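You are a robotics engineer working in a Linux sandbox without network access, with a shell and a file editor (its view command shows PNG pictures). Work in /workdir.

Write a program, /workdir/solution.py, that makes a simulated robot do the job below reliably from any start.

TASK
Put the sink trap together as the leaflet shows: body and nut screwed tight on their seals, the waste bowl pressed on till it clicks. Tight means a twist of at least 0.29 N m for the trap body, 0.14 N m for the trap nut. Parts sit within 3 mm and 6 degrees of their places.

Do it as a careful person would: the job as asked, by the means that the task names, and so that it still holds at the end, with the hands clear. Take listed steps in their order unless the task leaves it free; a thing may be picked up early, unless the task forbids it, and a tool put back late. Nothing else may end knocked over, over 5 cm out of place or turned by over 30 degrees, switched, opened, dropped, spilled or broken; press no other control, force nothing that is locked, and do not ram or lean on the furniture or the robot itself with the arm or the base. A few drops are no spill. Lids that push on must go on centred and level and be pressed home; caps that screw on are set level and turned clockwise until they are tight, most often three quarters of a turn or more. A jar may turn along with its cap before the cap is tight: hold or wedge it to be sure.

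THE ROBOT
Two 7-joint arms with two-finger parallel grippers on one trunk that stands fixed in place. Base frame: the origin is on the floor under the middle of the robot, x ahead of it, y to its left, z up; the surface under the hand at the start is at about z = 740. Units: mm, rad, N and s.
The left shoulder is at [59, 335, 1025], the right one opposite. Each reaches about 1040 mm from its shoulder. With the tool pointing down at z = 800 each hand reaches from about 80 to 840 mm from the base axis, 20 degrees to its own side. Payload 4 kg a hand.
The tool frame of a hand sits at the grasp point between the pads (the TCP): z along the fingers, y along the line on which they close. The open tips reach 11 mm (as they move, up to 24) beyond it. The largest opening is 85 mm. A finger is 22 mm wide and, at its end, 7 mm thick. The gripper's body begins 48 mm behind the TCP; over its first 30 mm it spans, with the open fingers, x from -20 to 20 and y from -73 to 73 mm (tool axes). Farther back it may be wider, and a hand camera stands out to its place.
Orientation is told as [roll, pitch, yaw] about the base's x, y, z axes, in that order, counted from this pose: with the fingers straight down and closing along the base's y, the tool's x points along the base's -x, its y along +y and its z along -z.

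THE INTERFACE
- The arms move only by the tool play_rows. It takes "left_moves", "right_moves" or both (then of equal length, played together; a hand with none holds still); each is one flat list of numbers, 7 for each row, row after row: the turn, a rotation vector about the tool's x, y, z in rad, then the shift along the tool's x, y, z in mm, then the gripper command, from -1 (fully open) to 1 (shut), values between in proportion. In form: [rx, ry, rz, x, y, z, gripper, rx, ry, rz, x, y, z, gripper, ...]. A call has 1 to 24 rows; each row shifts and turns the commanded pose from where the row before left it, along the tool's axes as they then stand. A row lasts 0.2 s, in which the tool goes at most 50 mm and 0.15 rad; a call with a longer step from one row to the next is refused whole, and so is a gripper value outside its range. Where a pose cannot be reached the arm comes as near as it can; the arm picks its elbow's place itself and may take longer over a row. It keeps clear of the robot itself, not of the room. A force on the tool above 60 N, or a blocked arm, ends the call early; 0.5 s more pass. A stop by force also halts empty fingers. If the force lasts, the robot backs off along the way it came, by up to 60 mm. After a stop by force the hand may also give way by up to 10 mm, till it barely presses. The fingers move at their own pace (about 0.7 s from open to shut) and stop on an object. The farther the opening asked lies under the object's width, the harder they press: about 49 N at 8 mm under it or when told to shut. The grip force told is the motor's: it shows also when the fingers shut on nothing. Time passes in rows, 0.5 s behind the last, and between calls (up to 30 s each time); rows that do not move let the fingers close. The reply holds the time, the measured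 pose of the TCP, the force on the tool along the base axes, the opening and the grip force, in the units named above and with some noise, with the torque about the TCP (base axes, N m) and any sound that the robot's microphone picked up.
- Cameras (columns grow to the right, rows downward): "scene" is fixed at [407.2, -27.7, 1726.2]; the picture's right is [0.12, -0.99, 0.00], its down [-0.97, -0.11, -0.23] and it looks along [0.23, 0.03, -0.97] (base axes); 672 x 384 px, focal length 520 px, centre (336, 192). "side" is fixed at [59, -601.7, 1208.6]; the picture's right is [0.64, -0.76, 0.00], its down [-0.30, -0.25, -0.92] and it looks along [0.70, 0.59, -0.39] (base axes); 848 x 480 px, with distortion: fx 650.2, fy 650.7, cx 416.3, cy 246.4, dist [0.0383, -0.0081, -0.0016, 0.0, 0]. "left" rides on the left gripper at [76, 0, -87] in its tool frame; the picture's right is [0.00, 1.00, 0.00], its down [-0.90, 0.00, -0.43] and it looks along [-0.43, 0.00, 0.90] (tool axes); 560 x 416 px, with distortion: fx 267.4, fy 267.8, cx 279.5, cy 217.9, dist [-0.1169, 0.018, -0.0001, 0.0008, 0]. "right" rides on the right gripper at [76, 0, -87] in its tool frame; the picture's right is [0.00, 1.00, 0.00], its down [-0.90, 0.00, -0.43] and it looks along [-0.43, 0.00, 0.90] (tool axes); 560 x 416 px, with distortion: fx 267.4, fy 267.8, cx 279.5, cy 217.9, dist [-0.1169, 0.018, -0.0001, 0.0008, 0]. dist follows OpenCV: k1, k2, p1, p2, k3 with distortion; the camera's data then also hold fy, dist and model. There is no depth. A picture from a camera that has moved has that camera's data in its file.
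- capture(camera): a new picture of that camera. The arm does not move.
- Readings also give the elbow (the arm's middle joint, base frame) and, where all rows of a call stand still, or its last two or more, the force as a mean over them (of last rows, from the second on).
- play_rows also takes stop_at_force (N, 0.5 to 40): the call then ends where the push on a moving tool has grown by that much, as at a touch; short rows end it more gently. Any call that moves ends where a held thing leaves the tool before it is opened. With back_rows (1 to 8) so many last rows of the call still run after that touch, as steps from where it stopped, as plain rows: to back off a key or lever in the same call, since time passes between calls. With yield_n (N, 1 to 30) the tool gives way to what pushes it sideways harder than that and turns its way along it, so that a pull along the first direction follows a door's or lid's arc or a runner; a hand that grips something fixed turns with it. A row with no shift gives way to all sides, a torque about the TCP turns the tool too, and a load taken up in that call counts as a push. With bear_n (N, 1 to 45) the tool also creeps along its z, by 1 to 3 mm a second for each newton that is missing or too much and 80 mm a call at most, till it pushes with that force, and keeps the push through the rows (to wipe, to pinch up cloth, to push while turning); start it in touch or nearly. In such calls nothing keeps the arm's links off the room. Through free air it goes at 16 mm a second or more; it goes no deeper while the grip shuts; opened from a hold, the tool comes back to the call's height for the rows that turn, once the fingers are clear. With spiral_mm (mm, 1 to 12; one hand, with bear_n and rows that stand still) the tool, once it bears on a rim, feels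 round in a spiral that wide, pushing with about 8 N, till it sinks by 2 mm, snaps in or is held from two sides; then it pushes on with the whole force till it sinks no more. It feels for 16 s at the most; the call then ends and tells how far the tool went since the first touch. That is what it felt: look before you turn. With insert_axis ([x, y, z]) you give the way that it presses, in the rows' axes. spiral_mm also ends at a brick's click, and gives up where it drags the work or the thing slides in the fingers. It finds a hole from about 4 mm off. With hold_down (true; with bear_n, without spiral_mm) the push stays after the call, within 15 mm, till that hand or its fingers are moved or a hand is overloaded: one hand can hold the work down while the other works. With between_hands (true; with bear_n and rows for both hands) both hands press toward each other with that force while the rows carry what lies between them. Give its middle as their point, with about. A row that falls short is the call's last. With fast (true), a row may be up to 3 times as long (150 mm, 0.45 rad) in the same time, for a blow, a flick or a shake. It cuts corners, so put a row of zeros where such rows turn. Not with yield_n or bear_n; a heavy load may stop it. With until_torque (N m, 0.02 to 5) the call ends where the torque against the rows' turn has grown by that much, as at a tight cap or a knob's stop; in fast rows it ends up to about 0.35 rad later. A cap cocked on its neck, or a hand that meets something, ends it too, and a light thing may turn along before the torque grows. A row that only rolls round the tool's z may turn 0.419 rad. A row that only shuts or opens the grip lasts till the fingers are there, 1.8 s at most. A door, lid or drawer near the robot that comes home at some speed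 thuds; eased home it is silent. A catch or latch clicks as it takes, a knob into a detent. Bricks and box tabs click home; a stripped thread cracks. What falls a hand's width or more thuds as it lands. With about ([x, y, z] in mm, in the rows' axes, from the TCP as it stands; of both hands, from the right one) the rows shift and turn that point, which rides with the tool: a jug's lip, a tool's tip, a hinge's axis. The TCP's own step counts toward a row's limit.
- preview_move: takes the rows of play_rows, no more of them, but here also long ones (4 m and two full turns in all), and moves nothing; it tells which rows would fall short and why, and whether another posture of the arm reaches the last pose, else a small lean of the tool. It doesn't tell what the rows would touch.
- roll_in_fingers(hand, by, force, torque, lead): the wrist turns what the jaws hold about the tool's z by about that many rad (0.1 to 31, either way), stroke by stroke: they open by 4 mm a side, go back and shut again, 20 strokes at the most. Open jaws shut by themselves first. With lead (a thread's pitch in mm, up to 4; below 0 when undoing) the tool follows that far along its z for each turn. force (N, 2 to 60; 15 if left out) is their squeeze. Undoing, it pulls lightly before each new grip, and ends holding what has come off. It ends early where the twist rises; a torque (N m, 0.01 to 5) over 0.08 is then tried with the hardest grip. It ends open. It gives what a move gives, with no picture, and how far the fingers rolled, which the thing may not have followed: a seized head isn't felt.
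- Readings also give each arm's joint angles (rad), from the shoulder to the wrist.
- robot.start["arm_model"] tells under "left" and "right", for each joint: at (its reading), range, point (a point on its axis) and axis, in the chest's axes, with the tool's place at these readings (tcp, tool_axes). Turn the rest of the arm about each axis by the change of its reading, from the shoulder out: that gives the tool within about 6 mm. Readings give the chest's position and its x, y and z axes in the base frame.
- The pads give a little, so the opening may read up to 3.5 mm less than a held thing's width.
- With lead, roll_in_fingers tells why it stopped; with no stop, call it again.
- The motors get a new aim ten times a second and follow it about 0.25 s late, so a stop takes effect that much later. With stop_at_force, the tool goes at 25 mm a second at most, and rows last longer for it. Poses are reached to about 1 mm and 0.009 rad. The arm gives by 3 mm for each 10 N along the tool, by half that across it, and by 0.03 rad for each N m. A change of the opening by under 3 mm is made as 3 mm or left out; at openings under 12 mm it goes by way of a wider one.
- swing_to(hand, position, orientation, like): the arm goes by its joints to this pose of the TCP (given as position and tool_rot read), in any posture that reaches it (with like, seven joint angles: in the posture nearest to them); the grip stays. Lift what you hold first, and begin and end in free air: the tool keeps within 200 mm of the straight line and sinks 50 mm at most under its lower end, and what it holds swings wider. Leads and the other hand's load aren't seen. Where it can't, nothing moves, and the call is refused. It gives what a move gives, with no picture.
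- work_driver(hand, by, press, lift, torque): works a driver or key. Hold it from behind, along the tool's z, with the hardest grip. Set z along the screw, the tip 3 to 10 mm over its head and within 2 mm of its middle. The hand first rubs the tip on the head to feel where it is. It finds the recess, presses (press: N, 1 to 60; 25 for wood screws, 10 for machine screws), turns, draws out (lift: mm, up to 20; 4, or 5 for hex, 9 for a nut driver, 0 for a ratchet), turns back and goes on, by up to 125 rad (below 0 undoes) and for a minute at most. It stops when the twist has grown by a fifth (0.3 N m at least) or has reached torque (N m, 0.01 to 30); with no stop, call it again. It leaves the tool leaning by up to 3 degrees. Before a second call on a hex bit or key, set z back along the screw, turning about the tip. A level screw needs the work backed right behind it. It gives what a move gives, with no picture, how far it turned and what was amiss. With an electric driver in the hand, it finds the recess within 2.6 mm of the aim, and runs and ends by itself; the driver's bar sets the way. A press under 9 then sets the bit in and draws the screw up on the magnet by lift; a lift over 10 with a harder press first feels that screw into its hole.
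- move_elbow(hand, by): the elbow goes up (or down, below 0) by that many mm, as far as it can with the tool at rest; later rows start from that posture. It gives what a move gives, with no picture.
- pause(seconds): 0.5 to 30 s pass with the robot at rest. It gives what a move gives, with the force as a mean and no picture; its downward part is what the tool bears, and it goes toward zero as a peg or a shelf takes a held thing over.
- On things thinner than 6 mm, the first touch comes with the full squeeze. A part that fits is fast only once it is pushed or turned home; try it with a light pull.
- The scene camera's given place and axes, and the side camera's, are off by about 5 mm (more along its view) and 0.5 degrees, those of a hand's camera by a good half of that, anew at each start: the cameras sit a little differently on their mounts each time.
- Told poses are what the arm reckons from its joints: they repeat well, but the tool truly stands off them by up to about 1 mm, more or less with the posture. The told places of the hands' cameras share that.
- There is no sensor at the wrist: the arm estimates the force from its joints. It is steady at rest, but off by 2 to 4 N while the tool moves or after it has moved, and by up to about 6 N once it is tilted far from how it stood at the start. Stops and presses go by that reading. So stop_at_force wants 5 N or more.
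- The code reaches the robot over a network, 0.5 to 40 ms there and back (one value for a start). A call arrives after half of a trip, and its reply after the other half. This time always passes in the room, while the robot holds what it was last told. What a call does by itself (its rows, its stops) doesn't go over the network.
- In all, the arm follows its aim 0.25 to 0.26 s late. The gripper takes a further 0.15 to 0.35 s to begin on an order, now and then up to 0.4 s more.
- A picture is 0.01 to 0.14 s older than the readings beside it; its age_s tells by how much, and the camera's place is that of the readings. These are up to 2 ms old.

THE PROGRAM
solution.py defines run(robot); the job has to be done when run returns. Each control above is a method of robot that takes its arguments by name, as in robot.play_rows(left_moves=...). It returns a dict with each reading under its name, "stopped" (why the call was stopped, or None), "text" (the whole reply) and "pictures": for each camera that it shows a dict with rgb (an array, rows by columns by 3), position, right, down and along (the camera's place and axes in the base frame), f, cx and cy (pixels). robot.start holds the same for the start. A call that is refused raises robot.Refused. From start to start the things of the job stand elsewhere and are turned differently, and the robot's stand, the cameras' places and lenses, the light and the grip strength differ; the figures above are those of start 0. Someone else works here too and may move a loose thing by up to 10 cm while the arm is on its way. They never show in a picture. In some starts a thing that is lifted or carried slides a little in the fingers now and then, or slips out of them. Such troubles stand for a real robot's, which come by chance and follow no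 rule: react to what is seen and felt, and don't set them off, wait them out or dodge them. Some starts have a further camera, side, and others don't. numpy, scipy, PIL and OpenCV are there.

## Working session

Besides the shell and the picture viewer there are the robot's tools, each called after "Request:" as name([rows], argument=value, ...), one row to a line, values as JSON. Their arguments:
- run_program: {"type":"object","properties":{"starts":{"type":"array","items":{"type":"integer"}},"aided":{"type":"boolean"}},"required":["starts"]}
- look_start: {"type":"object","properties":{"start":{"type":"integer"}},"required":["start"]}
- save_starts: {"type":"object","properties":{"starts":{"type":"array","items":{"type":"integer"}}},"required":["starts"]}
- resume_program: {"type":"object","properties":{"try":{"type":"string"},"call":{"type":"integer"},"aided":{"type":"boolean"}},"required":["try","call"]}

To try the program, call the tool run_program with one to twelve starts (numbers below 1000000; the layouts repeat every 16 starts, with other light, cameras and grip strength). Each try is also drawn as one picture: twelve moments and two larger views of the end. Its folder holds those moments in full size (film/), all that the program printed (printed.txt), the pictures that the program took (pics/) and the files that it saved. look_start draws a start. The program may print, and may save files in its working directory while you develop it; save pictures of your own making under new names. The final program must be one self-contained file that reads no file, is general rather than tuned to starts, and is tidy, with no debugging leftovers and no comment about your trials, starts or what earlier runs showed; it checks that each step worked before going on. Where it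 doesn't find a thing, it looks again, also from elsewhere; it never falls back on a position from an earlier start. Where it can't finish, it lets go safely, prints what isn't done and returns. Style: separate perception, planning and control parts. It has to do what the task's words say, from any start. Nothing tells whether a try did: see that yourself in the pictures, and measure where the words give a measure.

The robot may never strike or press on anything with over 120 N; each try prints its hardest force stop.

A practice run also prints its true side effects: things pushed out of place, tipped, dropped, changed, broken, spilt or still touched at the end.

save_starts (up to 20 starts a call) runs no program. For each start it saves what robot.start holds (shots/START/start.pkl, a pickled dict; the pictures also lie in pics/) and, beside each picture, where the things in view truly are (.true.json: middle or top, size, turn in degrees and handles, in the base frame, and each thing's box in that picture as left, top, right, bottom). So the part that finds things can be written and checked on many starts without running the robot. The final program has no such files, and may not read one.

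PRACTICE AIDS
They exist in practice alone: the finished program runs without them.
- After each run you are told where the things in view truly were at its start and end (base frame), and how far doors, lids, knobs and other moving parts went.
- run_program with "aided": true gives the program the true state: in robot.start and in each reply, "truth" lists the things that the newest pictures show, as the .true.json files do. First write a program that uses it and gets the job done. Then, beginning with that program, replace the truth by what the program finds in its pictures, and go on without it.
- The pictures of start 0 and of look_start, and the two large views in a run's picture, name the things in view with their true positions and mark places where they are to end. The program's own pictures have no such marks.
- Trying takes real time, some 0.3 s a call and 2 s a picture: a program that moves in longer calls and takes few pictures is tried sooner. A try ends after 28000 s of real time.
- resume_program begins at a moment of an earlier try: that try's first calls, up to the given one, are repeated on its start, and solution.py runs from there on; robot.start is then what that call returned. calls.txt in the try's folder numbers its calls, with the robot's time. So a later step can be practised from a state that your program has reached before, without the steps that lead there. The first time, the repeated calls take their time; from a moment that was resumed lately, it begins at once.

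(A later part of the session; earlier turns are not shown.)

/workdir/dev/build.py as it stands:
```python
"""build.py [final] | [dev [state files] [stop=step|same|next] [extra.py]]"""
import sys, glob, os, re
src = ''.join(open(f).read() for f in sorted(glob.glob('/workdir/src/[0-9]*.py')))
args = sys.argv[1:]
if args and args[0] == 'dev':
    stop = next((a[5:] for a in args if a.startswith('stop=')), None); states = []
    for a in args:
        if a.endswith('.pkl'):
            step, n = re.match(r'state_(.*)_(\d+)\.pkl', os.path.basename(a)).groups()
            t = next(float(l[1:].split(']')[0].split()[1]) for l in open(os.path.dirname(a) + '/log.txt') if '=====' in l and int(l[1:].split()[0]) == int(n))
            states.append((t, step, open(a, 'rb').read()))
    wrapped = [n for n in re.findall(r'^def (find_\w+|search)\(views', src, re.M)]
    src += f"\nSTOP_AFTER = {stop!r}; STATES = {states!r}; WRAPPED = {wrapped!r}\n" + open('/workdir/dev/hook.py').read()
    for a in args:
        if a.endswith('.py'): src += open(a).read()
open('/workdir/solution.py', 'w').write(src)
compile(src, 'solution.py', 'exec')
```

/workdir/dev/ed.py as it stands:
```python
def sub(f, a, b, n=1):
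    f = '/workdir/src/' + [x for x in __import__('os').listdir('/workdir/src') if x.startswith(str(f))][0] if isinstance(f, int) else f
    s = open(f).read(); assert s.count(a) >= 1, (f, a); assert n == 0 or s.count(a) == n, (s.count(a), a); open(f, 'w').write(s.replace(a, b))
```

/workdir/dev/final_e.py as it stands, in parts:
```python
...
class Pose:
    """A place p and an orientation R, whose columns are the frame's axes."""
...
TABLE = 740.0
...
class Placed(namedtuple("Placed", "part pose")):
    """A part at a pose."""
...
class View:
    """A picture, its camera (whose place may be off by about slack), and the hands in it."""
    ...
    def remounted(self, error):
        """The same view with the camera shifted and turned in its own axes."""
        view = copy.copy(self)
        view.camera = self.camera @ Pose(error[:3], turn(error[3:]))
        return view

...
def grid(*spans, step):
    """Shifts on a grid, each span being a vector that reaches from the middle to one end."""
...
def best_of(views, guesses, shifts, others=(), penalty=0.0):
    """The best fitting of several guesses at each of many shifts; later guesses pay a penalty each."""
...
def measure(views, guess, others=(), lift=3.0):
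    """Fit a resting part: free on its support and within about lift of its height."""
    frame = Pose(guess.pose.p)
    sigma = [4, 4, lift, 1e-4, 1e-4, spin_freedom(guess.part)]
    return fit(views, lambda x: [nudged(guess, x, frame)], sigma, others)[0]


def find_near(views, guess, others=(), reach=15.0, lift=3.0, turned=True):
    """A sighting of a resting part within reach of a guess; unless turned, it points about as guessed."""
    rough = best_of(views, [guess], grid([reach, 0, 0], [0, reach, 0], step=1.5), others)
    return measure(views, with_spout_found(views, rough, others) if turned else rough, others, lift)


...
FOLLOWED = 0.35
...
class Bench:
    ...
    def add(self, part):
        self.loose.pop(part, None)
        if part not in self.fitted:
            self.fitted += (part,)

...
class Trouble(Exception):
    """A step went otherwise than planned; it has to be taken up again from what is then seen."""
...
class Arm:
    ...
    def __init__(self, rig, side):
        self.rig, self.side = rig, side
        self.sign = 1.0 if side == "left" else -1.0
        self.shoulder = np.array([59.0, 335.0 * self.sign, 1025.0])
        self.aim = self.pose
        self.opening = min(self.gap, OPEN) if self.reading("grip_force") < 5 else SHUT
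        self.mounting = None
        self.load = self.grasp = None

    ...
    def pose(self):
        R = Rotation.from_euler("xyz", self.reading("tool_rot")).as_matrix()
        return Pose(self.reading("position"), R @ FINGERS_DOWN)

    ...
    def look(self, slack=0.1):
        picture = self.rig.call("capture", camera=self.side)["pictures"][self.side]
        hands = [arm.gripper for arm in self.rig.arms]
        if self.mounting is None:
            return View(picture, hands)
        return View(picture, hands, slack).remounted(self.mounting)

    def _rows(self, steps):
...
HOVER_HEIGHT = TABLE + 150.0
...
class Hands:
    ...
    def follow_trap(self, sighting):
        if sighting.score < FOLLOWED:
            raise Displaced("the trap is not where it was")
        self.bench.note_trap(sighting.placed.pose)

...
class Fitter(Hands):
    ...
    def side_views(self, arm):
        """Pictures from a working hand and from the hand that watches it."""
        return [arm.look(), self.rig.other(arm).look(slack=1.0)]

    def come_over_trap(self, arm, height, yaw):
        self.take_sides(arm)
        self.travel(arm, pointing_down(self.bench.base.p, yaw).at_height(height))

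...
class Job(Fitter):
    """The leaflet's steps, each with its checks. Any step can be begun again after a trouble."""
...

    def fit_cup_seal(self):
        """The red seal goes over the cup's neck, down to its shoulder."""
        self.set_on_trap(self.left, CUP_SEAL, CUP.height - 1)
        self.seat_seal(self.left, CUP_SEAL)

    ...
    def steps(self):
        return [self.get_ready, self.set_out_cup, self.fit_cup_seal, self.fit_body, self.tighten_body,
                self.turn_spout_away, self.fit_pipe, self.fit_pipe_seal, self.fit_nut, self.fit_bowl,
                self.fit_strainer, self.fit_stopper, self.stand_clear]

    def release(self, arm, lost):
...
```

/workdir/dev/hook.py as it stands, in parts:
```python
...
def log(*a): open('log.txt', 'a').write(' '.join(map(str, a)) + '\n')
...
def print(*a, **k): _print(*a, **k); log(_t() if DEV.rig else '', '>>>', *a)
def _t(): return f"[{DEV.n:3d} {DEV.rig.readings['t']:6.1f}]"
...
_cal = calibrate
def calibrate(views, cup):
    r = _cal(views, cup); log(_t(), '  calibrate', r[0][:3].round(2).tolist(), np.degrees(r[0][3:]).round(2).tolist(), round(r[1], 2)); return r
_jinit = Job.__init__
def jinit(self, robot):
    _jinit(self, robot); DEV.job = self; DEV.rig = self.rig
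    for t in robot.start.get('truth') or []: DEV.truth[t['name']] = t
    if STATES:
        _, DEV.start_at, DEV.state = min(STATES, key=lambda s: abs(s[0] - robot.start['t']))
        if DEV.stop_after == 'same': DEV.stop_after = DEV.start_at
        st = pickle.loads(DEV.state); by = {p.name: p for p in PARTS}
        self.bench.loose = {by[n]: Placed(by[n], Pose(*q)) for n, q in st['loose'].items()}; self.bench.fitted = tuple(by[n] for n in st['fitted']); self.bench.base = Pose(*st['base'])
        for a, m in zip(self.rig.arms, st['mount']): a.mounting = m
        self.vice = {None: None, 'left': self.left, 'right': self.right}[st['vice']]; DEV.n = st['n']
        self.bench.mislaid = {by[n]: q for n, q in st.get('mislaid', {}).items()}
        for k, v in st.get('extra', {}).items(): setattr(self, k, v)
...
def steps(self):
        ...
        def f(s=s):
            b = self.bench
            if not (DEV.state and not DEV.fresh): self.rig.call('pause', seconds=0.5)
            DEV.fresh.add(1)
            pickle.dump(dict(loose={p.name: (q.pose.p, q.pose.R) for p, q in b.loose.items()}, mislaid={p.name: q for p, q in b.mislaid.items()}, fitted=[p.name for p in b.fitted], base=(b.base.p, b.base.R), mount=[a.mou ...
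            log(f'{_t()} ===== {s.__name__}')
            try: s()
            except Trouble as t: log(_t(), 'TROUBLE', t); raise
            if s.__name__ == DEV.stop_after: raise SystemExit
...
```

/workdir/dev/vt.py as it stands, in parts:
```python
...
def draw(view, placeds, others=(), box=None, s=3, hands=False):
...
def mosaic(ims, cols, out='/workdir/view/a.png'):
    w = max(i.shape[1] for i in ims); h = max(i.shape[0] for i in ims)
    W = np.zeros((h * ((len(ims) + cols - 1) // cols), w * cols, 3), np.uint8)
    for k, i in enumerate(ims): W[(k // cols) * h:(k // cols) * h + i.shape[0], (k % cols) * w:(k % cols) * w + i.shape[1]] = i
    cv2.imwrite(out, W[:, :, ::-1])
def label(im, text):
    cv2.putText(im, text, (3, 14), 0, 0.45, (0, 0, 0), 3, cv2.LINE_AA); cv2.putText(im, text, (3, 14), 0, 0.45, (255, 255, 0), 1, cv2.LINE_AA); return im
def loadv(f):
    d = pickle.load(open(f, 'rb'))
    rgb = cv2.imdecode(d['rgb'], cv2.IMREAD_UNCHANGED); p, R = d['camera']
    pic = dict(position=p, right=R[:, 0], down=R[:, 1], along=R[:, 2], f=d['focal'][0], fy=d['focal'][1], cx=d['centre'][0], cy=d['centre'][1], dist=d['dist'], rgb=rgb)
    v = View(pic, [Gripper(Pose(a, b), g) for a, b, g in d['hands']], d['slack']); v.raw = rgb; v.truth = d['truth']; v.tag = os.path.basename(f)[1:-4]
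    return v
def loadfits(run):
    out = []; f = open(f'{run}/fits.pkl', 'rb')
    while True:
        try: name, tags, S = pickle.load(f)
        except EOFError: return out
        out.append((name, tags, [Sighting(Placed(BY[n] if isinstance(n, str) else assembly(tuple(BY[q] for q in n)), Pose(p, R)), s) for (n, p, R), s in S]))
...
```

```bash
cd /workdir; sed -n 25,66p runs/096_start8/log.txt | cut -c1-260; cat > dev/h4.py <<'EOF'
exec(open('/workdir/dev/vt.py').read())
run = '/workdir/runs/096_start8'
F = loadfits(run)
ims = []
seen = set()
for n, t, S in F:
    if n in ('find_trap_and_load', 'find_trap_and_rider') and len(t) > 1:
        k = len(S[0].placed.part.pieces)
        if k in seen: continue
        seen.add(k)
        for tag in t:
            v = loadv(f'{run}/v{tag}.pkl'); tc = v.truth['trap cup']
            trap = Placed(S[0].placed.part, Pose([*tc['centre'][:2], TABLE], S[0].placed.pose.R))
            rough = best_of([v], [trap], grid([8, 0, 0], [0, 8, 0], [0, 0, 8], step=1.0), [S[1].placed])
            v.slack = 0.01
            s = measure([v], rough, [S[1].placed], lift=4.0)
            print(tag, k, tc['centre'], tc['foot_top_z'], s.placed.pose.p - trap.pose.p, round(s.score, 2), v.camera.p)
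            if tag == t[1]: ims.append(label(draw(v, [trap], s=380, hands=False), tag)); ims.append(label(draw(v, [], box=(0, 0, 560, 416), s=0.68, hands=True), tag))
mosaic(ims[:8], 4, '/workdir/dev/out.png')
EOF
python3 dev/h4.py
```

```text
[ 61  125.9] ===== fit_cup_seal
[ 66  139.4]   find_near 066l 0.0s: seal 0.90 [570.8 190.3 752. ] tilt0.0 err[-0.2 -0.7  0.4] tt0
[ 71  146.6]   find_near 071l 0.0s: seal 0.75 [570.8 190.8 751.8] tilt0.0 err[-0.2 -0.2  0.2] tt0
@   shut cup seal Grasp sq wall tilt 0 hand 0 bite 0 tips 753.7 gap 5.8
[ 78  155.4]   _and_load 077l,078r 0.2s: trap 0.68 [435.7   1.5 739.7] tilt0.0 err[-0.3  0.5 -0.3] tt0 || seal 0.77 [432.3  -2.7 807.6] tilt0.3 err[ 0.3  0.3 -1.1] tt0
[ 84  159.1]   _and_load 083l,084r 0.2s: trap 0.66 [435.1   1.2 739.7] tilt0.0 err[-0.9  0.2 -0.3] tt0 || seal 0.76 [436.2   1.1 799.4] tilt0.1 err[ 0.2  0.1 -1.2] tt1
[ 87  160.0]   _and_load 086l,087r 0.2s: trap 0.69 [435.5   1.7 739.6] tilt0.0 err[-0.5  0.7 -0.4] tt0 || seal 0.74 [435.2   1.8 797.4] tilt0.3 err[ 0.2 -0.2 -1.2] tt1
[ 92  163.8]   and_rider 091l,092r 0.2s: trap 0.76 [435.6   1.1 739.7] tilt0.0 err[-0.4  0.1 -0.3] tt0 || seal 0.82 [436.1   1.5 788.8] tilt4.3 err[ 0.1  0.3 -0.9] tt4
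   ! [101  177.3] play l n3  [436.6, 1.3, 801.3] [0.0, -0.003, -0.005] F[0.4, -2.7, 1.3] T-0.02 g50.9 stopped in row 2 (left hand): the held thing left the tool; the commanded pose is now the measured one 
[106  180.8]   and_rider 105l,106r 0.3s: trap 0.59 [434.8   0.5 739.9] tilt0.0 err[-1.2  0.5 -0.1] tt0 || seal 0.64 [435.7   0.1 773.4] tilt1.8 err[-1.2  0.1 -3.3] tt0
[107  182.2] ===== fit_body
[109  186.1]   find_near 109l 0.4s: body 0.74 [687.9 249.6 743.5] tilt0.0 sp-109 err[-0.5 -0.1 -0.5] tt0
[114  191.7]   find_near 114l 0.6s: body 0.69 [688.  250.6 743.8] tilt0.0 sp-109 err[-0.4  0.8 -0.2] tt0
[123  204.8]   _and_load 122l,123r 0.4s: trap 0.49 [434.9  -4.4 739.8] tilt0.0 err[-1.1 -4.4 -0.2] tt0 || body 0.52 [433.8   0.2 804.6] tilt0.5 sp-109 err[-0.4  0.7 -3.3] tt0
[130  209.0]   _and_load 129l,130r 0.4s: trap 0.49 [434.4  -5.  739.9] tilt0.0 err[-1.6 -5.  -0.1] tt0 || body 0.54 [434.9  -3.9 798.1] tilt0.4 sp-109 err[-1.3  0.1 -4. ] tt0
[133  210.1]   _and_load 132l,133r 0.4s: trap 0.55 [436.   -3.3 739.9] tilt0.0 err[-0.  -3.3 -0.1] tt0 || body 0.60 [435.6  -4.5 799.1] tilt0.3 sp-109 err[ 0.4 -0.4 -2.9] tt0
[138  212.8]   _and_load 137l,138r 0.4s: trap 0.55 [435.7  -2.5 739.9] tilt0.0 err[-0.3 -2.5 -0.1] tt0 || body 0.62 [435.4  -3.6 798.5] tilt0.2 sp-109 err[ 0.   0.6 -1.5] tt1
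[141  213.9]   _and_load 140l,141r 0.4s: trap 0.48 [434.5  -5.1 739.8] tilt0.0 err[-1.5 -5.1 -0.2] tt0 || body 0.55 [435.1  -3.6 796.8] tilt0.4 sp-109 err[-1.4 -0.1 -4.1] tt1
[144  215.3]   _and_load 143l,144r 0.4s: trap 0.55 [435.8  -2.9 739.9] tilt0.0 err[-0.2 -2.9 -0.1] tt0 || body 0.61 [435.2  -4.2 799.1] tilt0.4 sp-109 err[ 0.1 -0.2 -1.9] tt0
[147  216.7]   _and_load 146l,147r 0.5s: trap 0.55 [435.9  -3.2 739.9] tilt0.0 err[-0.1 -3.2 -0.1] tt0 || body 0.62 [435.6  -2.4 797.9] tilt0.4 sp-109 err[ 0.5  0.7 -2.1] tt0
[153  225.1]   and_rider 152l,153r 0.9s: trap 0.54 [434.7  -8.5 739.9] tilt0.0 err[-1.3 -5.5 -0.1] tt0 || body 0.48 [433.9  -8.4 787.8] tilt1.2 sp-108 err[-1.6 -4.9 -1.9] tt0
[164  246.1]   and_rider 163l,164r 0.7s: trap 0.52 [429.1 -18.8 740. ] tilt0.0 err[-1.9 -1.8  0. ] tt0 || body 0.58 [429.  -18.7 784.2] tilt0.7 sp11 err[-1.2 -1.3 -4. ] tt0
[175  267.1]   and_rider 174l,175r 1.4s: trap 0.53 [429.9 -25.1 740.1] tilt0.0 err[-1.1 -2.1  0.1] tt0 || body 0.54 [429.9 -25.2 782.7] tilt0.4 sp130 err[-1.6 -1.9 -3.2] tt0
[186  288.1]   and_rider 185l,186r 0.8s: trap 0.50 [431.2 -31.5 740. ] tilt0.0 err[-0.8 -1.5  0. ] tt0 || body 0.59 [431.3 -31.4 781.3] tilt0.6 sp-109 err[-0.8 -1.2 -3.6] tt0
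[197  309.3]   and_rider 196l,197r 0.7s: trap 0.57 [430.7 -36.7 740.3] tilt0.0 err[-2.3 -0.7  0.3] tt0 || body 0.57 [430.7 -37.4 778.1] tilt0.2 sp8 err[-1.8 -1.7 -4.9] tt0
[208  330.0]   and_rider 207l,208r 0.8s: trap 0.59 [428.5 -42.2 740.2] tilt0.0 err[-0.5 -1.2  0.2] tt0 || body 0.45 [428.4 -43.  780. ] tilt1.0 sp128 err[ 0.4 -0.8 -1.1] tt0
[209  331.8] ===== tighten_body
[214  334.8]   find_near 213l,214r 0.2s: trap 0.52 [428.9 -41.5 740.3] tilt0.0 sp128 err[-0.1 -0.5  0.3] tt0
[242  373.5] >>> The trap body is tight: 0.46 N m.
[243  374.6] ===== turn_spout_away
[247  376.5]   find_near 246l,247r 0.4s: trap 0.44 [428.7 -43.4 739.8] tilt0.0 sp123 err[-1.3 -3.4 -0.2] tt0
[259  394.7]   find_near 258l,259r 0.2s: trap 0.52 [416.8  -1.5 739.9] tilt0.0 sp-84 err[-0.2  0.5 -0.1] tt0
[262  401.8] ===== fit_pipe
[265  406.1]   find_near 265l 0.0s: pipe 0.67 [661.9 145.2 742.5] tilt0.0 err[ 0.9  0.2 -1.6] tt0
[270  410.0]   find_near 270l 0.0s: pipe 0.62 [661.7 145.6 743.4] tilt0.0 err[ 0.7  0.6 -0.7] tt0
[278  421.8]   _and_load 277l,278r 0.5s: trap 0.50 [416.1  -1.9 740. ] tilt0.0 sp-84 err[-0.9  0.1  0. ] tt0 || pipe 0.72 [416.7  -1.1 867.6] tilt0.6 err[ 0.3  0.  -1.5] tt0
[283  424.9]   _and_load 282l,283r 0.5s: trap 0.50 [416.3  -2.  740. ] tilt0.0 sp-84 err[-0.7 -0.  -0. ] tt0 || pipe 0.68 [416.4  -2.7 858.1] tilt0.4 err[ 0.4  0.6 -1. ] tt1
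[286  426.1]   _and_load 285l,286r 0.5s: trap 0.51 [415.9  -1.9 739.9] tilt0.0 sp-84 err[-1.1  0.1 -0.1] tt0 || pipe 0.69 [416.5  -2.4 859. ] tilt0.5 err[ 0.1  0.6 -2.1] tt1
[289  427.4]   _and_load 288l,289r 0.5s: trap 0.51 [416.   -1.6 739.9] tilt0.0 sp-84 err[-1.   0.4 -0.1] tt0 || pipe 0.68 [416.1  -1.7 858.6] tilt0.3 err[ 0.   0.  -1.5] tt1
[294  436.3]   and_rider 293l,294r 0.3s: trap 0.51 [415.1  -1.6 739.8] tilt0.0 sp-83 err[-1.9  0.4 -0.2] tt0 || pipe 0.46 [415.1  -2.  813.1] tilt0.8 err[-1.5 -0.4  2. ] tt0
[294  436.3] TROUBLE the dip pipe is not in its place
[294  436.3] >>> fit pipe: the dip pipe is not in its place
077l 1 [436.0, 1.0, 767.0] [740.0, 794.0] [-0.47  0.77  0.53] 0.7 [359.01  22.26 919.64]
078r 1 [436.0, 1.0, 767.0] [740.0, 794.0] [-1.53 -0.09 -4.89] 0.7 [ 436.31 -198.22  917.17]
122l 2 [436.0, 0.0, 767.0] [740.0, 794.0] [-1.17  0.34  4.85] 0.69 [362.61  -1.62 975.99]
123r 2 [436.0, 0.0, 767.0] [740.0, 794.0] [-0.8   1.68 -7.01] 0.69 [ 436.31 -198.12  917.17]
277l 4 [417.0, -2.0, 767.0] [740.0, 794.0] [-1.15  0.26  1.07] 0.56 [ 344.61   -3.04 1045.9 ]
278r 4 [417.0, -2.0, 767.0] [740.0, 794.0] [-1.4  -0.39 -4.27] 0.73 [ 419.72 -197.01  917.05]
456l 5 [413.0, 28.0, 767.0] [740.0, 794.0] [-0.7  -0.24  1.05] 0.53 [ 339.21   40.78 1036.42]
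457r 5 [413.0, 28.0, 767.0] [740.0, 794.0] [-1.19 -0.61 -4.41] 0.65 [ 414.18 -168.53  947.77]
```

View /workdir/dev/out.png

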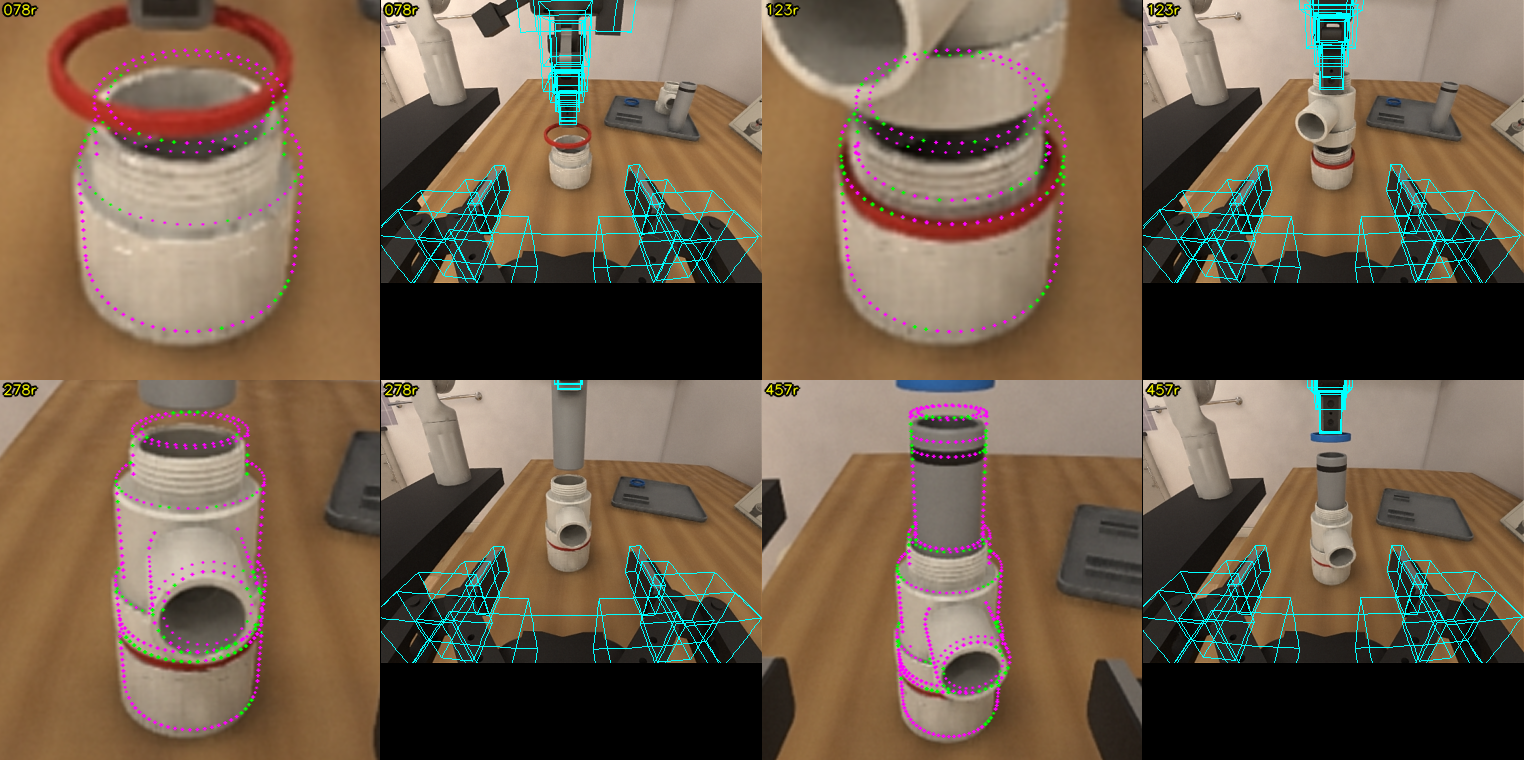

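```bash
cd /workdir; cat > dev/h5.py <<'EOF'
exec(open('/workdir/dev/vt.py').read())
from multiprocessing import Pool
def one(run):
    try: F = loadfits(run)
    except Exception: return None
    out = {}
    for side, nfit in (('r', 1), ('r', 4), ('r', 5)):
        c = [(t, S) for n, t, S in F if n in ('find_trap_and_load',) and len(t) > 1 and t[1].endswith(side) and len(S[0].placed.part.pieces) == (nfit if nfit < 4 else nfit)]
        if not c: continue
        t, S = c[0]
        try: v = loadv(f'{run}/v{t[1]}.pkl')
        except Exception: continue
        tc = v.truth.get('trap cup')
        if not tc or v.slack != 1.0: continue
        trap = Placed(S[0].placed.part, Pose([*tc['centre'][:2], TABLE], S[0].placed.pose.R))
        rough = best_of([v], [trap], grid([8, 0, 0], [0, 8, 0], [0, 0, 8], step=1.0), [S[1].placed])
        v.slack = 0.01
        s = measure([v], rough, [S[1].placed], lift=4.0)
        out[nfit] = s.placed.pose.p - trap.pose.p
    return os.path.basename(run), out
runs = sorted(r for r in glob.glob('/workdir/runs/*') if os.path.exists(r + '/fits.pkl') and int(os.path.basename(r)[:3]) >= 30)
with Pool(2) as p: R = [r for r in p.map(one, runs) if r and 1 in r[1] and 4 in r[1] and 5 in r[1]]
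A = np.array([[r[1][k] for k in (1, 4, 5)] for r in R])
print(len(R))
for i, k in enumerate((1, 4, 5)): print(k, 'mean', A[:, i].mean(0), 'sd', A[:, i].std(0), '| minus cup: mean', (A[:, i] - A[:, 0]).mean(0), 'sd', (A[:, i] - A[:, 0]).std(0), 'max', np.abs(A[:, i] - A[:, 0]).max(0))
for r in R: print(r[0], r[1][1], r[1][4], r[1][5])
EOF
python3 dev/h5.py
```

```text
43
1 mean [-0.23 -0.54 -0.86] sd [0.99 0.87 0.81] | minus cup: mean [0. 0. 0.] sd [0. 0. 0.] max [0. 0. 0.]
4 mean [-0.45 -0.9  -0.48] sd [1.39 1.01 0.79] | minus cup: mean [-0.23 -0.36  0.38] sd [1.09 0.74 0.44] max [6.43 3.5  1.95]
5 mean [-0.17 -0.67 -0.63] sd [0.82 0.78 0.73] | minus cup: mean [ 0.06 -0.12  0.23] sd [0.43 0.45 0.36] max [1.1  0.99 0.96]
035_start0 [-1.09  1.21 -1.79] [-0.79  0.62 -1.06] [-1.11  0.96 -1.12]
035_start3 [-0.33 -0.04  0.01] [ 0.01  0.28 -0.63] [0.03 0.05 0.12]
038_start0 [-0.99  1.61 -1.47] [-0.34  0.5  -1.06] [-0.23  0.73 -1.17]
038_start10 [-0.53  0.94  0.14] [-0.42  0.87  0.29] [-0.12  0.57  0.2 ]
038_start12 [ 0.04  0.16 -1.68] [-0.2  -0.56 -0.98] [ 0.03 -0.57 -1.26]
038_start2 [-0.01 -1.7  -0.49] [-0.79 -1.5  -0.41] [-0.99 -1.48 -0.61]
038_start3 [ 0.12  0.77 -0.84] [-0.47 -0.22 -0.59] [-0.12 -0.15 -0.64]
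038_start4 [-1.79 -1.11 -0.9 ] [-1.75 -1.32  0.08] [-1.65 -1.24 -0.33]
038_start9 [ 0.24 -0.71 -0.13] [-0.56 -0.99 -0.46] [ 0.56 -0.61 -0.37]
042_start11 [ 0.88 -1.07 -0.72] [ 0.88 -1.22 -0.  ] [ 0.98 -0.46 -0.04]
042_start6 [-0.2  -0.5  -0.79] [-0.14  0.03 -1.16] [ 0.17 -0.08 -1.22]
043_start16 [ 0.01 -1.72 -0.37] [-0.38 -1.88 -0.69] [-0.46 -1.66 -1.01]
043_start17 [-1.42 -0.81 -0.78] [-1.4  -0.44 -0.57] [-1.22 -1.01 -0.22]
043_start18 [ 1.9  -0.61 -1.11] [ 1.6  -1.26 -0.23] [ 1.34 -1.21 -0.39]
043_start19 [ 0.57 -0.12 -0.91] [ 0.47 -0.15 -0.2 ] [ 0.75 -0.01 -0.56]
043_start20 [ 1.24  0.36 -2.  ] [ 0.52 -0.94 -1.43] [ 0.66 -0.42 -1.43]
043_start21 [-0.65 -1.64 -0.85] [-0.15 -1.42 -0.4 ] [ 0.04 -1.37  0.11]
043_start23 [ 1.57 -0.7  -1.21] [ 1.1  -1.83 -0.82] [ 1.37 -1.69 -1.04]
043_start24 [-0.4  -1.54 -1.38] [-0.56 -1.74 -0.31] [-0.61 -2.14 -0.66]
043_start25 [-1.07 -0.29 -0.52] [-0.74 -0.62  0.11] [-0.72 -0.02 -0.29]
043_start29 [-0.6   0.45 -0.95] [-0.43  0.12 -0.18] [-0.52 -0.17 -0.38]
043_start30 [-0.68 -1.65 -1.17] [-1.11 -1.53 -0.91] [-0.98 -1.35 -0.82]
043_start31 [ 1.03 -1.03 -0.21] [ 1.04 -0.7  -0.05] [ 1.27 -0.6   0.12]
044_start33 [-0.85 -1.48 -1.13] [-0.84 -2.12 -0.97] [-1.06 -1.83 -1.2 ]
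044_start35 [-1.18 -1.17 -0.  ] [-7.61 -3.69 -0.  ] [-0.97 -1.03 -0.37]
044_start38 [-0.62  0.51 -0.97] [-0.12  0.15 -0.76] [ 0.21  0.4  -0.59]
044_start39 [-1.6  -1.14 -0.82] [-1.45 -0.86 -0.64] [-1.86 -0.97 -0.61]
044_start42 [-1.15  0.41 -0.45] [-0.47  0.42 -0.14] [-0.59  0.45 -0.04]
044_start43 [ 0.24 -0.89 -0.59] [-0.42 -1.3  -0.39] [-0.38 -0.89 -0.47]
044_start44 [ 0.94  0.58 -1.35] [ 1.    0.03 -0.79] [ 0.33  0.01 -0.96]
044_start47 [ 0.2  -1.   -0.67] [ 0.18 -1.83 -0.36] [ 0.27 -1.93 -0.28]
079_start101 [-2.42 -1.16 -0.04] [-1.38 -1.42  0.52] [-1.32 -1.3   0.24]
079_start104 [ 1.02 -0.92 -0.05] [ 0.71 -0.96  0.18] [ 0.71 -1.04  0.15]
079_start105 [ 1.   -1.22 -1.36] [ 0.57 -1.02 -0.68] [ 0.74 -0.64 -0.88]
079_start107 [ 1.   -2.1  -0.91] [ 0.42 -2.04 -0.41] [ 0.78 -2.04 -0.6 ]
079_start109 [ 0.46 -0.36 -0.49] [ 0.88 -0.88  0.26] [ 0.24 -0.65 -0.18]
079_start110 [ 0.63 -1.41 -0.57] [ 0.2  -1.34 -0.37] [ 0.6  -0.97 -0.8 ]
096_start1 [-1.91 -0.77 -0.19] [-1.43 -1.42 -0.4 ] [-1.32 -1.18 -0.94]
096_start10 [-0.25  0.5  -0.04] [-0.28  0.73  0.01] [-0.3   0.41 -0.11]
096_start12 [-0.6 -0.9 -1.1] [-0.21 -0.77 -0.5 ] [-0.26 -0.3  -0.77]
096_start3 [-0.28 -0.36 -0.34] [-2.45 -3.86  1.61] [-0.    0.26 -0.29]
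096_start6 [-0.71 -0.62 -1.09] [-0.75 -0.37 -1.07] [-0.47 -0.84 -1.06]
096_start8 [-1.53 -0.09 -4.89] [-1.4  -0.39 -4.27] [-1.19 -0.61 -4.41]
```

```bash
cd /workdir; cp -r src dev/src_v9; python3 - <<'EOF'
exec(open('/workdir/dev/ed.py').read())
sub(40, """        self.mounting = None
""", """        self.mounting, self.side_error = None, np.zeros(6)
""")
sub(40, """        return View(picture, hands, slack).remounted(self.mounting)
""", """        view = View(picture, hands, slack).remounted(self.mounting)
        return view if self.points_down else view.remounted(self.side_error)
""")
sub(35, '''def calibrate(views, cup):
    """How a hand's camera sits on its mount, from its views of the standing cup from several sides.

    The shift is first solved from where each view alone puts the cup, then all is fitted together.
    """
    shifts = grid([14, 0, 0], [0, 14, 0], [0, 0, 12], step=1.2)
    apparent = np.ravel([measure([view], best_of([view], [cup], shifts)).placed.pose.p - cup.pose.p for view in views])
''', '''def apparent_shift(view, placed):
    """How far off its place a view alone puts a standing part, and the score of that sighting."""
    shifts = grid([14, 0, 0], [0, 14, 0], [0, 0, 12], step=1.2)
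    seen, score = measure([view], best_of([view], [placed], shifts))
    return seen.pose.p - placed.pose.p, score


def calibrate(views, cup):
    """How a hand's camera sits on its mount, from its views of the standing cup from several sides.

    The shift is first solved from where each view alone puts the cup, then all is fitted together.
    """
    apparent = np.ravel([apparent_shift(view, cup)[0] for view in views])
''')
sub(60, '''    def fit_cup_seal(self):
''', '''    def match_cameras(self):
        """Each hand's camera, looking from the side, is made to agree on the cup with the other one above."""
        for worker, watcher in ((self.right, self.left), (self.left, self.right)):
            self.come_over_trap(worker, HOVER_HEIGHT, 0.0)
            above, beside = self.side_views(worker)
            self.follow_trap(find_near([above], self.bench.trap, reach=12.0, lift=0.4, turned=False))
            shift, score = apparent_shift(beside, self.bench.trap)
            if score < FOLLOWED:
                raise Trouble("the cup did not show clearly from the side")
            watcher.side_error[:3] -= shift @ beside.camera.R

    def fit_cup_seal(self):
''')
sub(60, """        return [self.get_ready, self.set_out_cup, self.fit_cup_seal, self.fit_body, self.tighten_body,
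                self.turn_spout_away, self.fit_pipe, self.fit_pipe_seal, self.fit_nut, self.fit_bowl,
                self.fit_strainer, self.fit_stopper, self.stand_clear]
""", """        return [self.get_ready, self.set_out_cup, self.match_cameras, self.fit_cup_seal, self.fit_body,
                self.tighten_body, self.turn_spout_away, self.fit_pipe, self.fit_pipe_seal, self.fit_nut,
                self.fit_bowl, self.fit_strainer, self.fit_stopper, self.stand_clear]
""")
sub('/workdir/dev/hook.py', "mount=[a.mounting for a in self.rig.arms],", "mount=[a.mounting for a in self.rig.arms], side=[a.side_error for a in self.rig.arms],")
sub('/workdir/dev/hook.py', "        self.vice = {None", "        for a, m in zip(self.rig.arms, st.get('side', ())): a.side_error = m\n        self.vice = {None")
sub('/workdir/dev/hook.py', "_jinit = Job.__init__\n", """_app = apparent_shift
def apparent_shift(view, placed):
    r = _app(view, placed); log(_t(), '  apparent', view.tag, r[0].round(2).tolist(), round(r[1], 2)); return r
_jinit = Job.__init__
""")
EOF
python3 dev/build.py && python3 dev/lint.py; cat dev/x_log.py; python3 dev/build.py dev dev/x_log.py
```

```text
unused __matmul__
2341 lines
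[] []

def _force(job, arm, tag):
    log('@ ', tag, 'pos', arm.pose.p.round(2).tolist(), 'tips', round(arm.fingertips - job.bench.top, 2), 'F', arm.reading('wrist_force').round(1).tolist(), 'gap', arm.gap)
_sl = Fitter.sight_load
def sight_load(self, arm):
    r = _sl(self, arm); d = arm.held.pose.p - self.bench.base.p
    log('@  held', arm.load.part.name, (d - [0, 0, self.bench.trap.part.height]).round(2).tolist(), 'tilt', round(np.degrees(arm.held.pose.tilt), 1), 'tips', round(arm.fingertips - self.bench.top, 2), 'gap', arm.gap)
    return r
Fitter.sight_load = sight_load
_sr = Fitter.sight_rider
def sight_rider(self, arm, part, askew=False):
    a = _sr(self, arm, part, askew); b = self.bench
    if a is None: log('@  rider not seen'); return a
    p = b.loose[part]; t = DEV.truth.get(part.name, {})
    log('@  rider', part.name, (p.middle - b.base.p - [0, 0, b.trap.part.height]).round(2).tolist(), 'tilt', round(np.degrees(p.pose.tilt), 1), 'to', round(np.degrees(heading_of(p.pose.axis))), 'above', round(a, 1), 'true', t.get('centre'), t.get('tilt')); return a
Fitter.sight_rider = sight_rider
_bear = Arm.bear
def bear(self, force, *a, **k): _bear(self, force, *a, **k); _force(DEV.job, self, f'  push {force} {k or ""}')
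Arm.bear = bear
_lo = Fitter.lower_onto
def lower_onto(self, arm, *a): _lo(self, arm, *a); _force(self, arm, 'lowered')
Fitter.lower_onto = lower_onto
```

Request:
run_program(starts=[8,5,13], aided=true)

```text
start 8: the program ran to its end; ended at 909 s after 508 calls; force stops 0; side effects: none; picture: runs/097_start8/film.png
truly, at the start (base frame, mm): trap cup middle [632.0, -28.0, 767.0], turned -149.0 degrees; cup seal middle [571.0, 191.0, 754.0], turned -109.0 degrees; dip pipe middle [661.0, 145.0, 794.0], turned -109.0 degrees; pipe seal middle [602.0, 282.0, 755.0], turned -109.0 degrees; waste strainer middle [678.0, -195.0, 752.0], turned -85.0 degrees; waste stopper middle [590.0, -297.0, 760.0], turned -85.0 degrees; trap body middle [684.0, 237.0, 781.0], turned -109.0 degrees; trap nut middle [583.0, -201.0, 755.0], turned -85.0 degrees; waste bowl middle [686.0, -287.0, 765.0], turned -85.0 degrees; parts tray middle [632.0, 221.0, 746.0], turned -109.0 degrees; parts tray middle [634.0, -245.0, 746.0], turned -85.0 degrees
truly, at the end (base frame, mm): trap cup middle [420.0, -2.0, 767.0], turned -143.0 degrees; cup seal middle [421.0, -1.0, 779.0], turned -104.0 degrees; dip pipe middle [420.0, -2.0, 861.0], turned -113.0 degrees; pipe seal middle [420.0, -2.0, 858.0], turned -117.0 degrees; waste strainer middle [420.0, -1.0, 932.0], turned -80.0 degrees; waste stopper middle [420.0, -1.0, 943.0], turned -82.0 degrees; trap body middle [419.0, -15.0, 818.0], turned -96.0 degrees; trap nut middle [420.0, -2.0, 854.0], turned -90.0 degrees; waste bowl middle [420.0, -2.0, 916.0], turned -85.0 degrees; parts tray middle [632.0, 221.0, 746.0], turned -109.0 degrees; parts tray middle [634.0, -245.0, 746.0], turned -85.0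 degrees
fit body: the trap body is no longer where it was
The trap body is tight: 0.67 N m.
The trap nut is tight: 0.48 N m.
The trap is put together.

start 5: the program ran to its end; ended at 868 s after 505 calls; force stops 0; side effects: none; picture: runs/097_start5/film.png
truly, at the start (base frame, mm): trap cup middle [596.0, -35.0, 767.0], turned -6.0 degrees; cup seal middle [600.0, 167.0, 754.0], turned -86.0 degrees; dip pipe middle [700.0, 161.0, 794.0], turned -86.0 degrees; pipe seal middle [592.0, 263.0, 755.0], turned -86.0 degrees; waste strainer middle [687.0, -201.0, 752.0], turned -90.0 degrees; waste stopper middle [590.0, -295.0, 760.0], turned -90.0 degrees; trap body middle [685.0, 255.0, 781.0], turned -86.0 degrees; trap nut middle [591.0, -199.0, 755.0], turned -90.0 degrees; waste bowl middle [686.0, -293.0, 765.0], turned -90.0 degrees; parts tray middle [639.0, -247.0, 746.0], turned -90.0 degrees; parts tray middle [644.0, 219.0, 746.0], turned -86.0 degrees
truly, at the end (base frame, mm): trap cup middle [420.0, -2.0, 767.0], turned -7.0 degrees; cup seal middle [420.0, -1.0, 779.0], turned -84.0 degrees; dip pipe middle [420.0, -2.0, 861.0], turned -88.0 degrees; pipe seal middle [420.0, -2.0, 858.0], turned -87.0 degrees; waste strainer middle [421.0, -2.0, 932.0], turned -90.0 degrees; waste stopper middle [422.0, -2.0, 942.0], turned -90.0 degrees; trap body middle [421.0, -16.0, 818.0], turned -88.0 degrees; trap nut middle [420.0, -2.0, 854.0], turned -97.0 degrees; waste bowl middle [420.0, -2.0, 916.0], turned -90.0 degrees; parts tray middle [638.0, -248.0, 746.0], turned -90.0 degrees; parts tray middle [644.0, 219.0, 746.0], turned -86.0 degrees
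The trap body is tight: 0.60 N m.
The trap nut is tight: 0.38 N m.
The trap is put together.

start 13: the program ran to its end; ended at 856 s after 499 calls; force stops 0; side effects: none; picture: runs/097_start13/film.png
truly, at the start (base frame, mm): trap cup middle [571.0, 38.0, 767.0], turned -63.0 degrees; cup seal middle [585.0, 184.0, 754.0], turned -87.0 degrees; dip pipe middle [686.0, 176.0, 794.0], turned -87.0 degrees; pipe seal middle [580.0, 280.0, 755.0], turned -87.0 degrees; waste strainer middle [683.0, -179.0, 752.0], turned -90.0 degrees; waste stopper middle [587.0, -273.0, 760.0], turned -90.0 degrees; trap body middle [672.0, 270.0, 781.0], turned -87.0 degrees; trap nut middle [587.0, -177.0, 755.0], turned -90.0 degrees; waste bowl middle [683.0, -271.0, 765.0], turned -90.0 degrees; parts tray middle [635.0, -225.0, 746.0], turned -90.0 degrees; parts tray middle [630.0, 235.0, 746.0], turned -87.0 degrees
truly, at the end (base frame, mm): trap cup middle [422.0, 0.0, 767.0], turned -61.0 degrees; cup seal middle [423.0, 0.0, 779.0], turned -81.0 degrees; dip pipe middle [422.0, 0.0, 861.0], turned -92.0 degrees; pipe seal middle [422.0, -1.0, 858.0], turned -92.0 degrees; waste strainer middle [423.0, 0.0, 932.0], turned -90.0 degrees; waste stopper middle [423.0, 1.0, 942.0], turned -90.0 degrees; trap body middle [423.0, -14.0, 818.0], turned -87.0 degrees; trap nut middle [422.0, 0.0, 854.0], turned -98.0 degrees; waste bowl middle [422.0, 0.0, 916.0], turned -90.0 degrees; parts tray middle [630.0, 235.0, 746.0], turned -87.0 degrees; parts tray middle [635.0, -224.0, 746.0], turned -90.0 degrees
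The trap body is tight: 0.54 N m.
The trap nut is tight: 0.42 N m.
The trap is put together.
```

```bash
cd /workdir; for s in 8 5 13; do echo == $s; grep -E "apparent|calibrate|TROUBLE|=====" runs/097_start$s/log.txt | cut -c1-120 | grep -v "====="| tail -7; grep -E "_and_load|and_rider" runs/097_start$s/log.txt | sed -E 's/.*: trap ([0-9.]+) .*\|\| ([a-z]+) ([0-9.]+) .*/\1 \2 \3/' | sort -k1,1n | head -3 | tr '\n' ';'; echo; done
```

```text
== 8
[ 51  107.1]   apparent 046l [-0.1, 0.46, 0.38] 0.74
[ 51  107.1]   apparent 048l [2.6, -5.91, 0.81] 0.75
[ 51  107.1]   apparent 050l [9.21, -4.34, 0.77] 0.75
[ 51  107.1]   calibrate [-2.42, 3.53, 2.54] [-0.19, 0.12, 0.12] 0.7
[ 58  123.6]   apparent 058l [-0.98, -0.1, -1.3] 0.64
[ 66  142.3]   apparent 066r [-1.23, 0.08, -4.65] 0.79
[114  197.2] TROUBLE the trap body is no longer where it was
0.53 nut 0.61;0.56 bowl 0.58;0.56 strainer 0.60;
== 5
[ 51  105.1]   apparent 044l [-0.15, 0.35, -1.9] 0.62
[ 51  105.1]   apparent 046l [-0.4, 0.0, -2.81] 0.77
[ 51  105.1]   apparent 048l [-3.34, 2.08, -2.29] 0.78
[ 51  105.1]   apparent 050l [-5.07, -0.98, -1.92] 0.77
[ 51  105.1]   calibrate [-0.89, -0.77, -2.87] [0.16, 0.05, -0.0] 0.74
[ 58  121.5]   apparent 058l [-1.36, -0.49, -1.53] 0.7
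[ 66  140.2]   apparent 066r [0.11, -1.24, -0.51] 0.77
0.55 strainer 0.63;0.57 stopper 0.43;0.57 stopper 0.58;
== 13
[ 51  107.0]   apparent 044r [0.1, 0.36, -0.64] 0.6
[ 51  107.0]   apparent 046r [0.47, 0.46, -1.63] 0.76
[ 51  107.0]   apparent 048r [-3.3, -0.5, -1.81] 0.72
[ 51  107.0]   apparent 050r [-5.11, 2.69, -1.72] 0.74
[ 51  107.0]   calibrate [0.93, -2.37, -2.18] [-0.26, 0.14, 0.08] 0.73
[ 58  118.1]   apparent 058l [-1.07, -0.66, -2.35] 0.61
[ 66  136.6]   apparent 066r [0.77, -0.77, -0.97] 0.75
0.53 nut 0.58;0.53 strainer 0.56;0.53 strainer 0.60;
```

View /workdir/runs/097_start8/film.png

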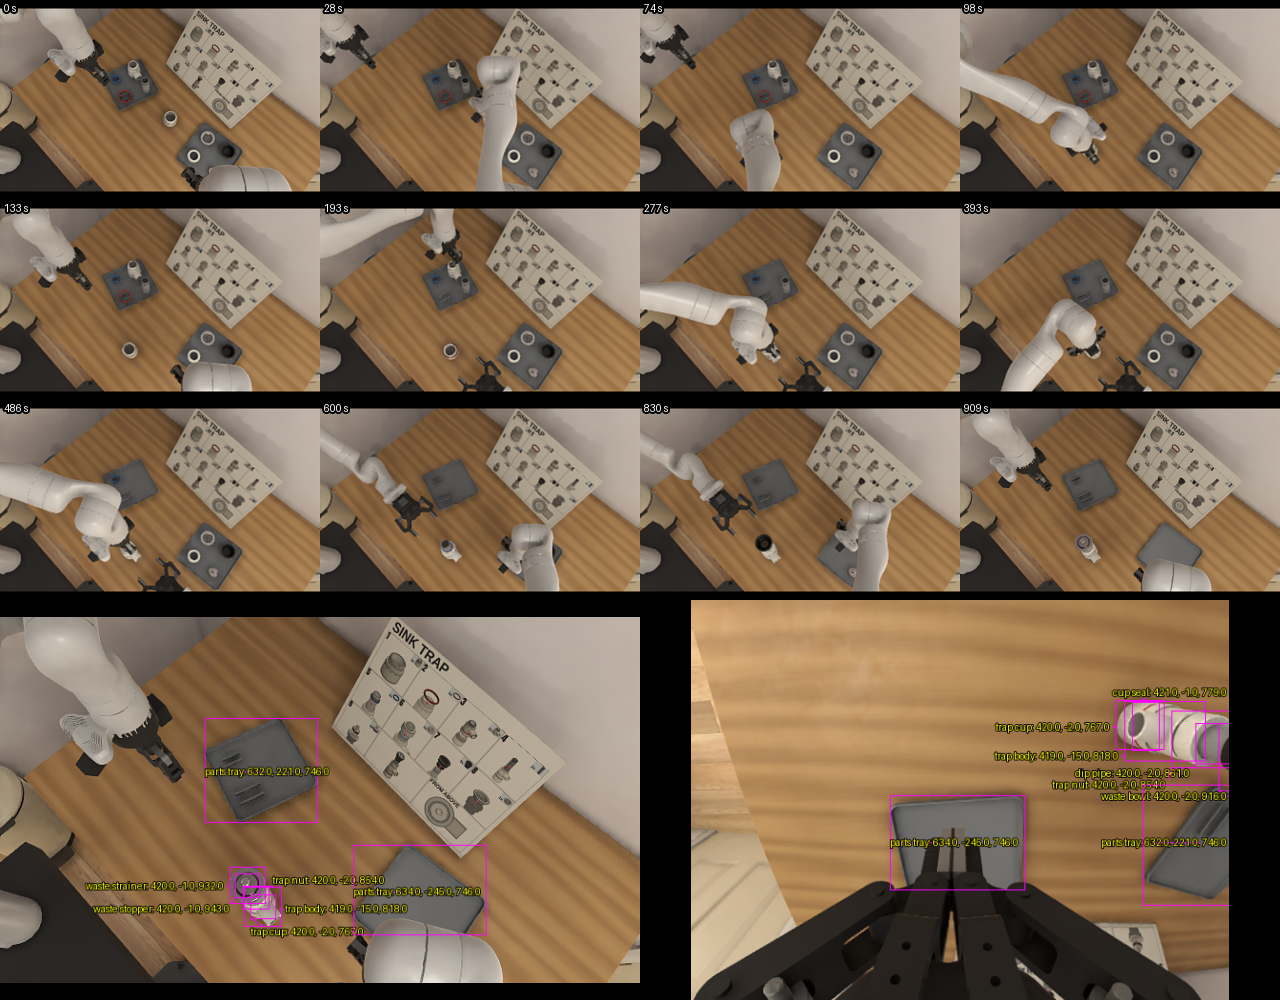

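```bash
cd /workdir; python3 dev/build.py && python3 dev/lint.py; cp solution.py dev/final_f.py; rm -rf dev/src_v10; cp -r src dev/src_v10; grep -nE "DEV|pickle|truth|open\(" solution.py | head
```

```text
unused __matmul__
2341 lines
[] []
```

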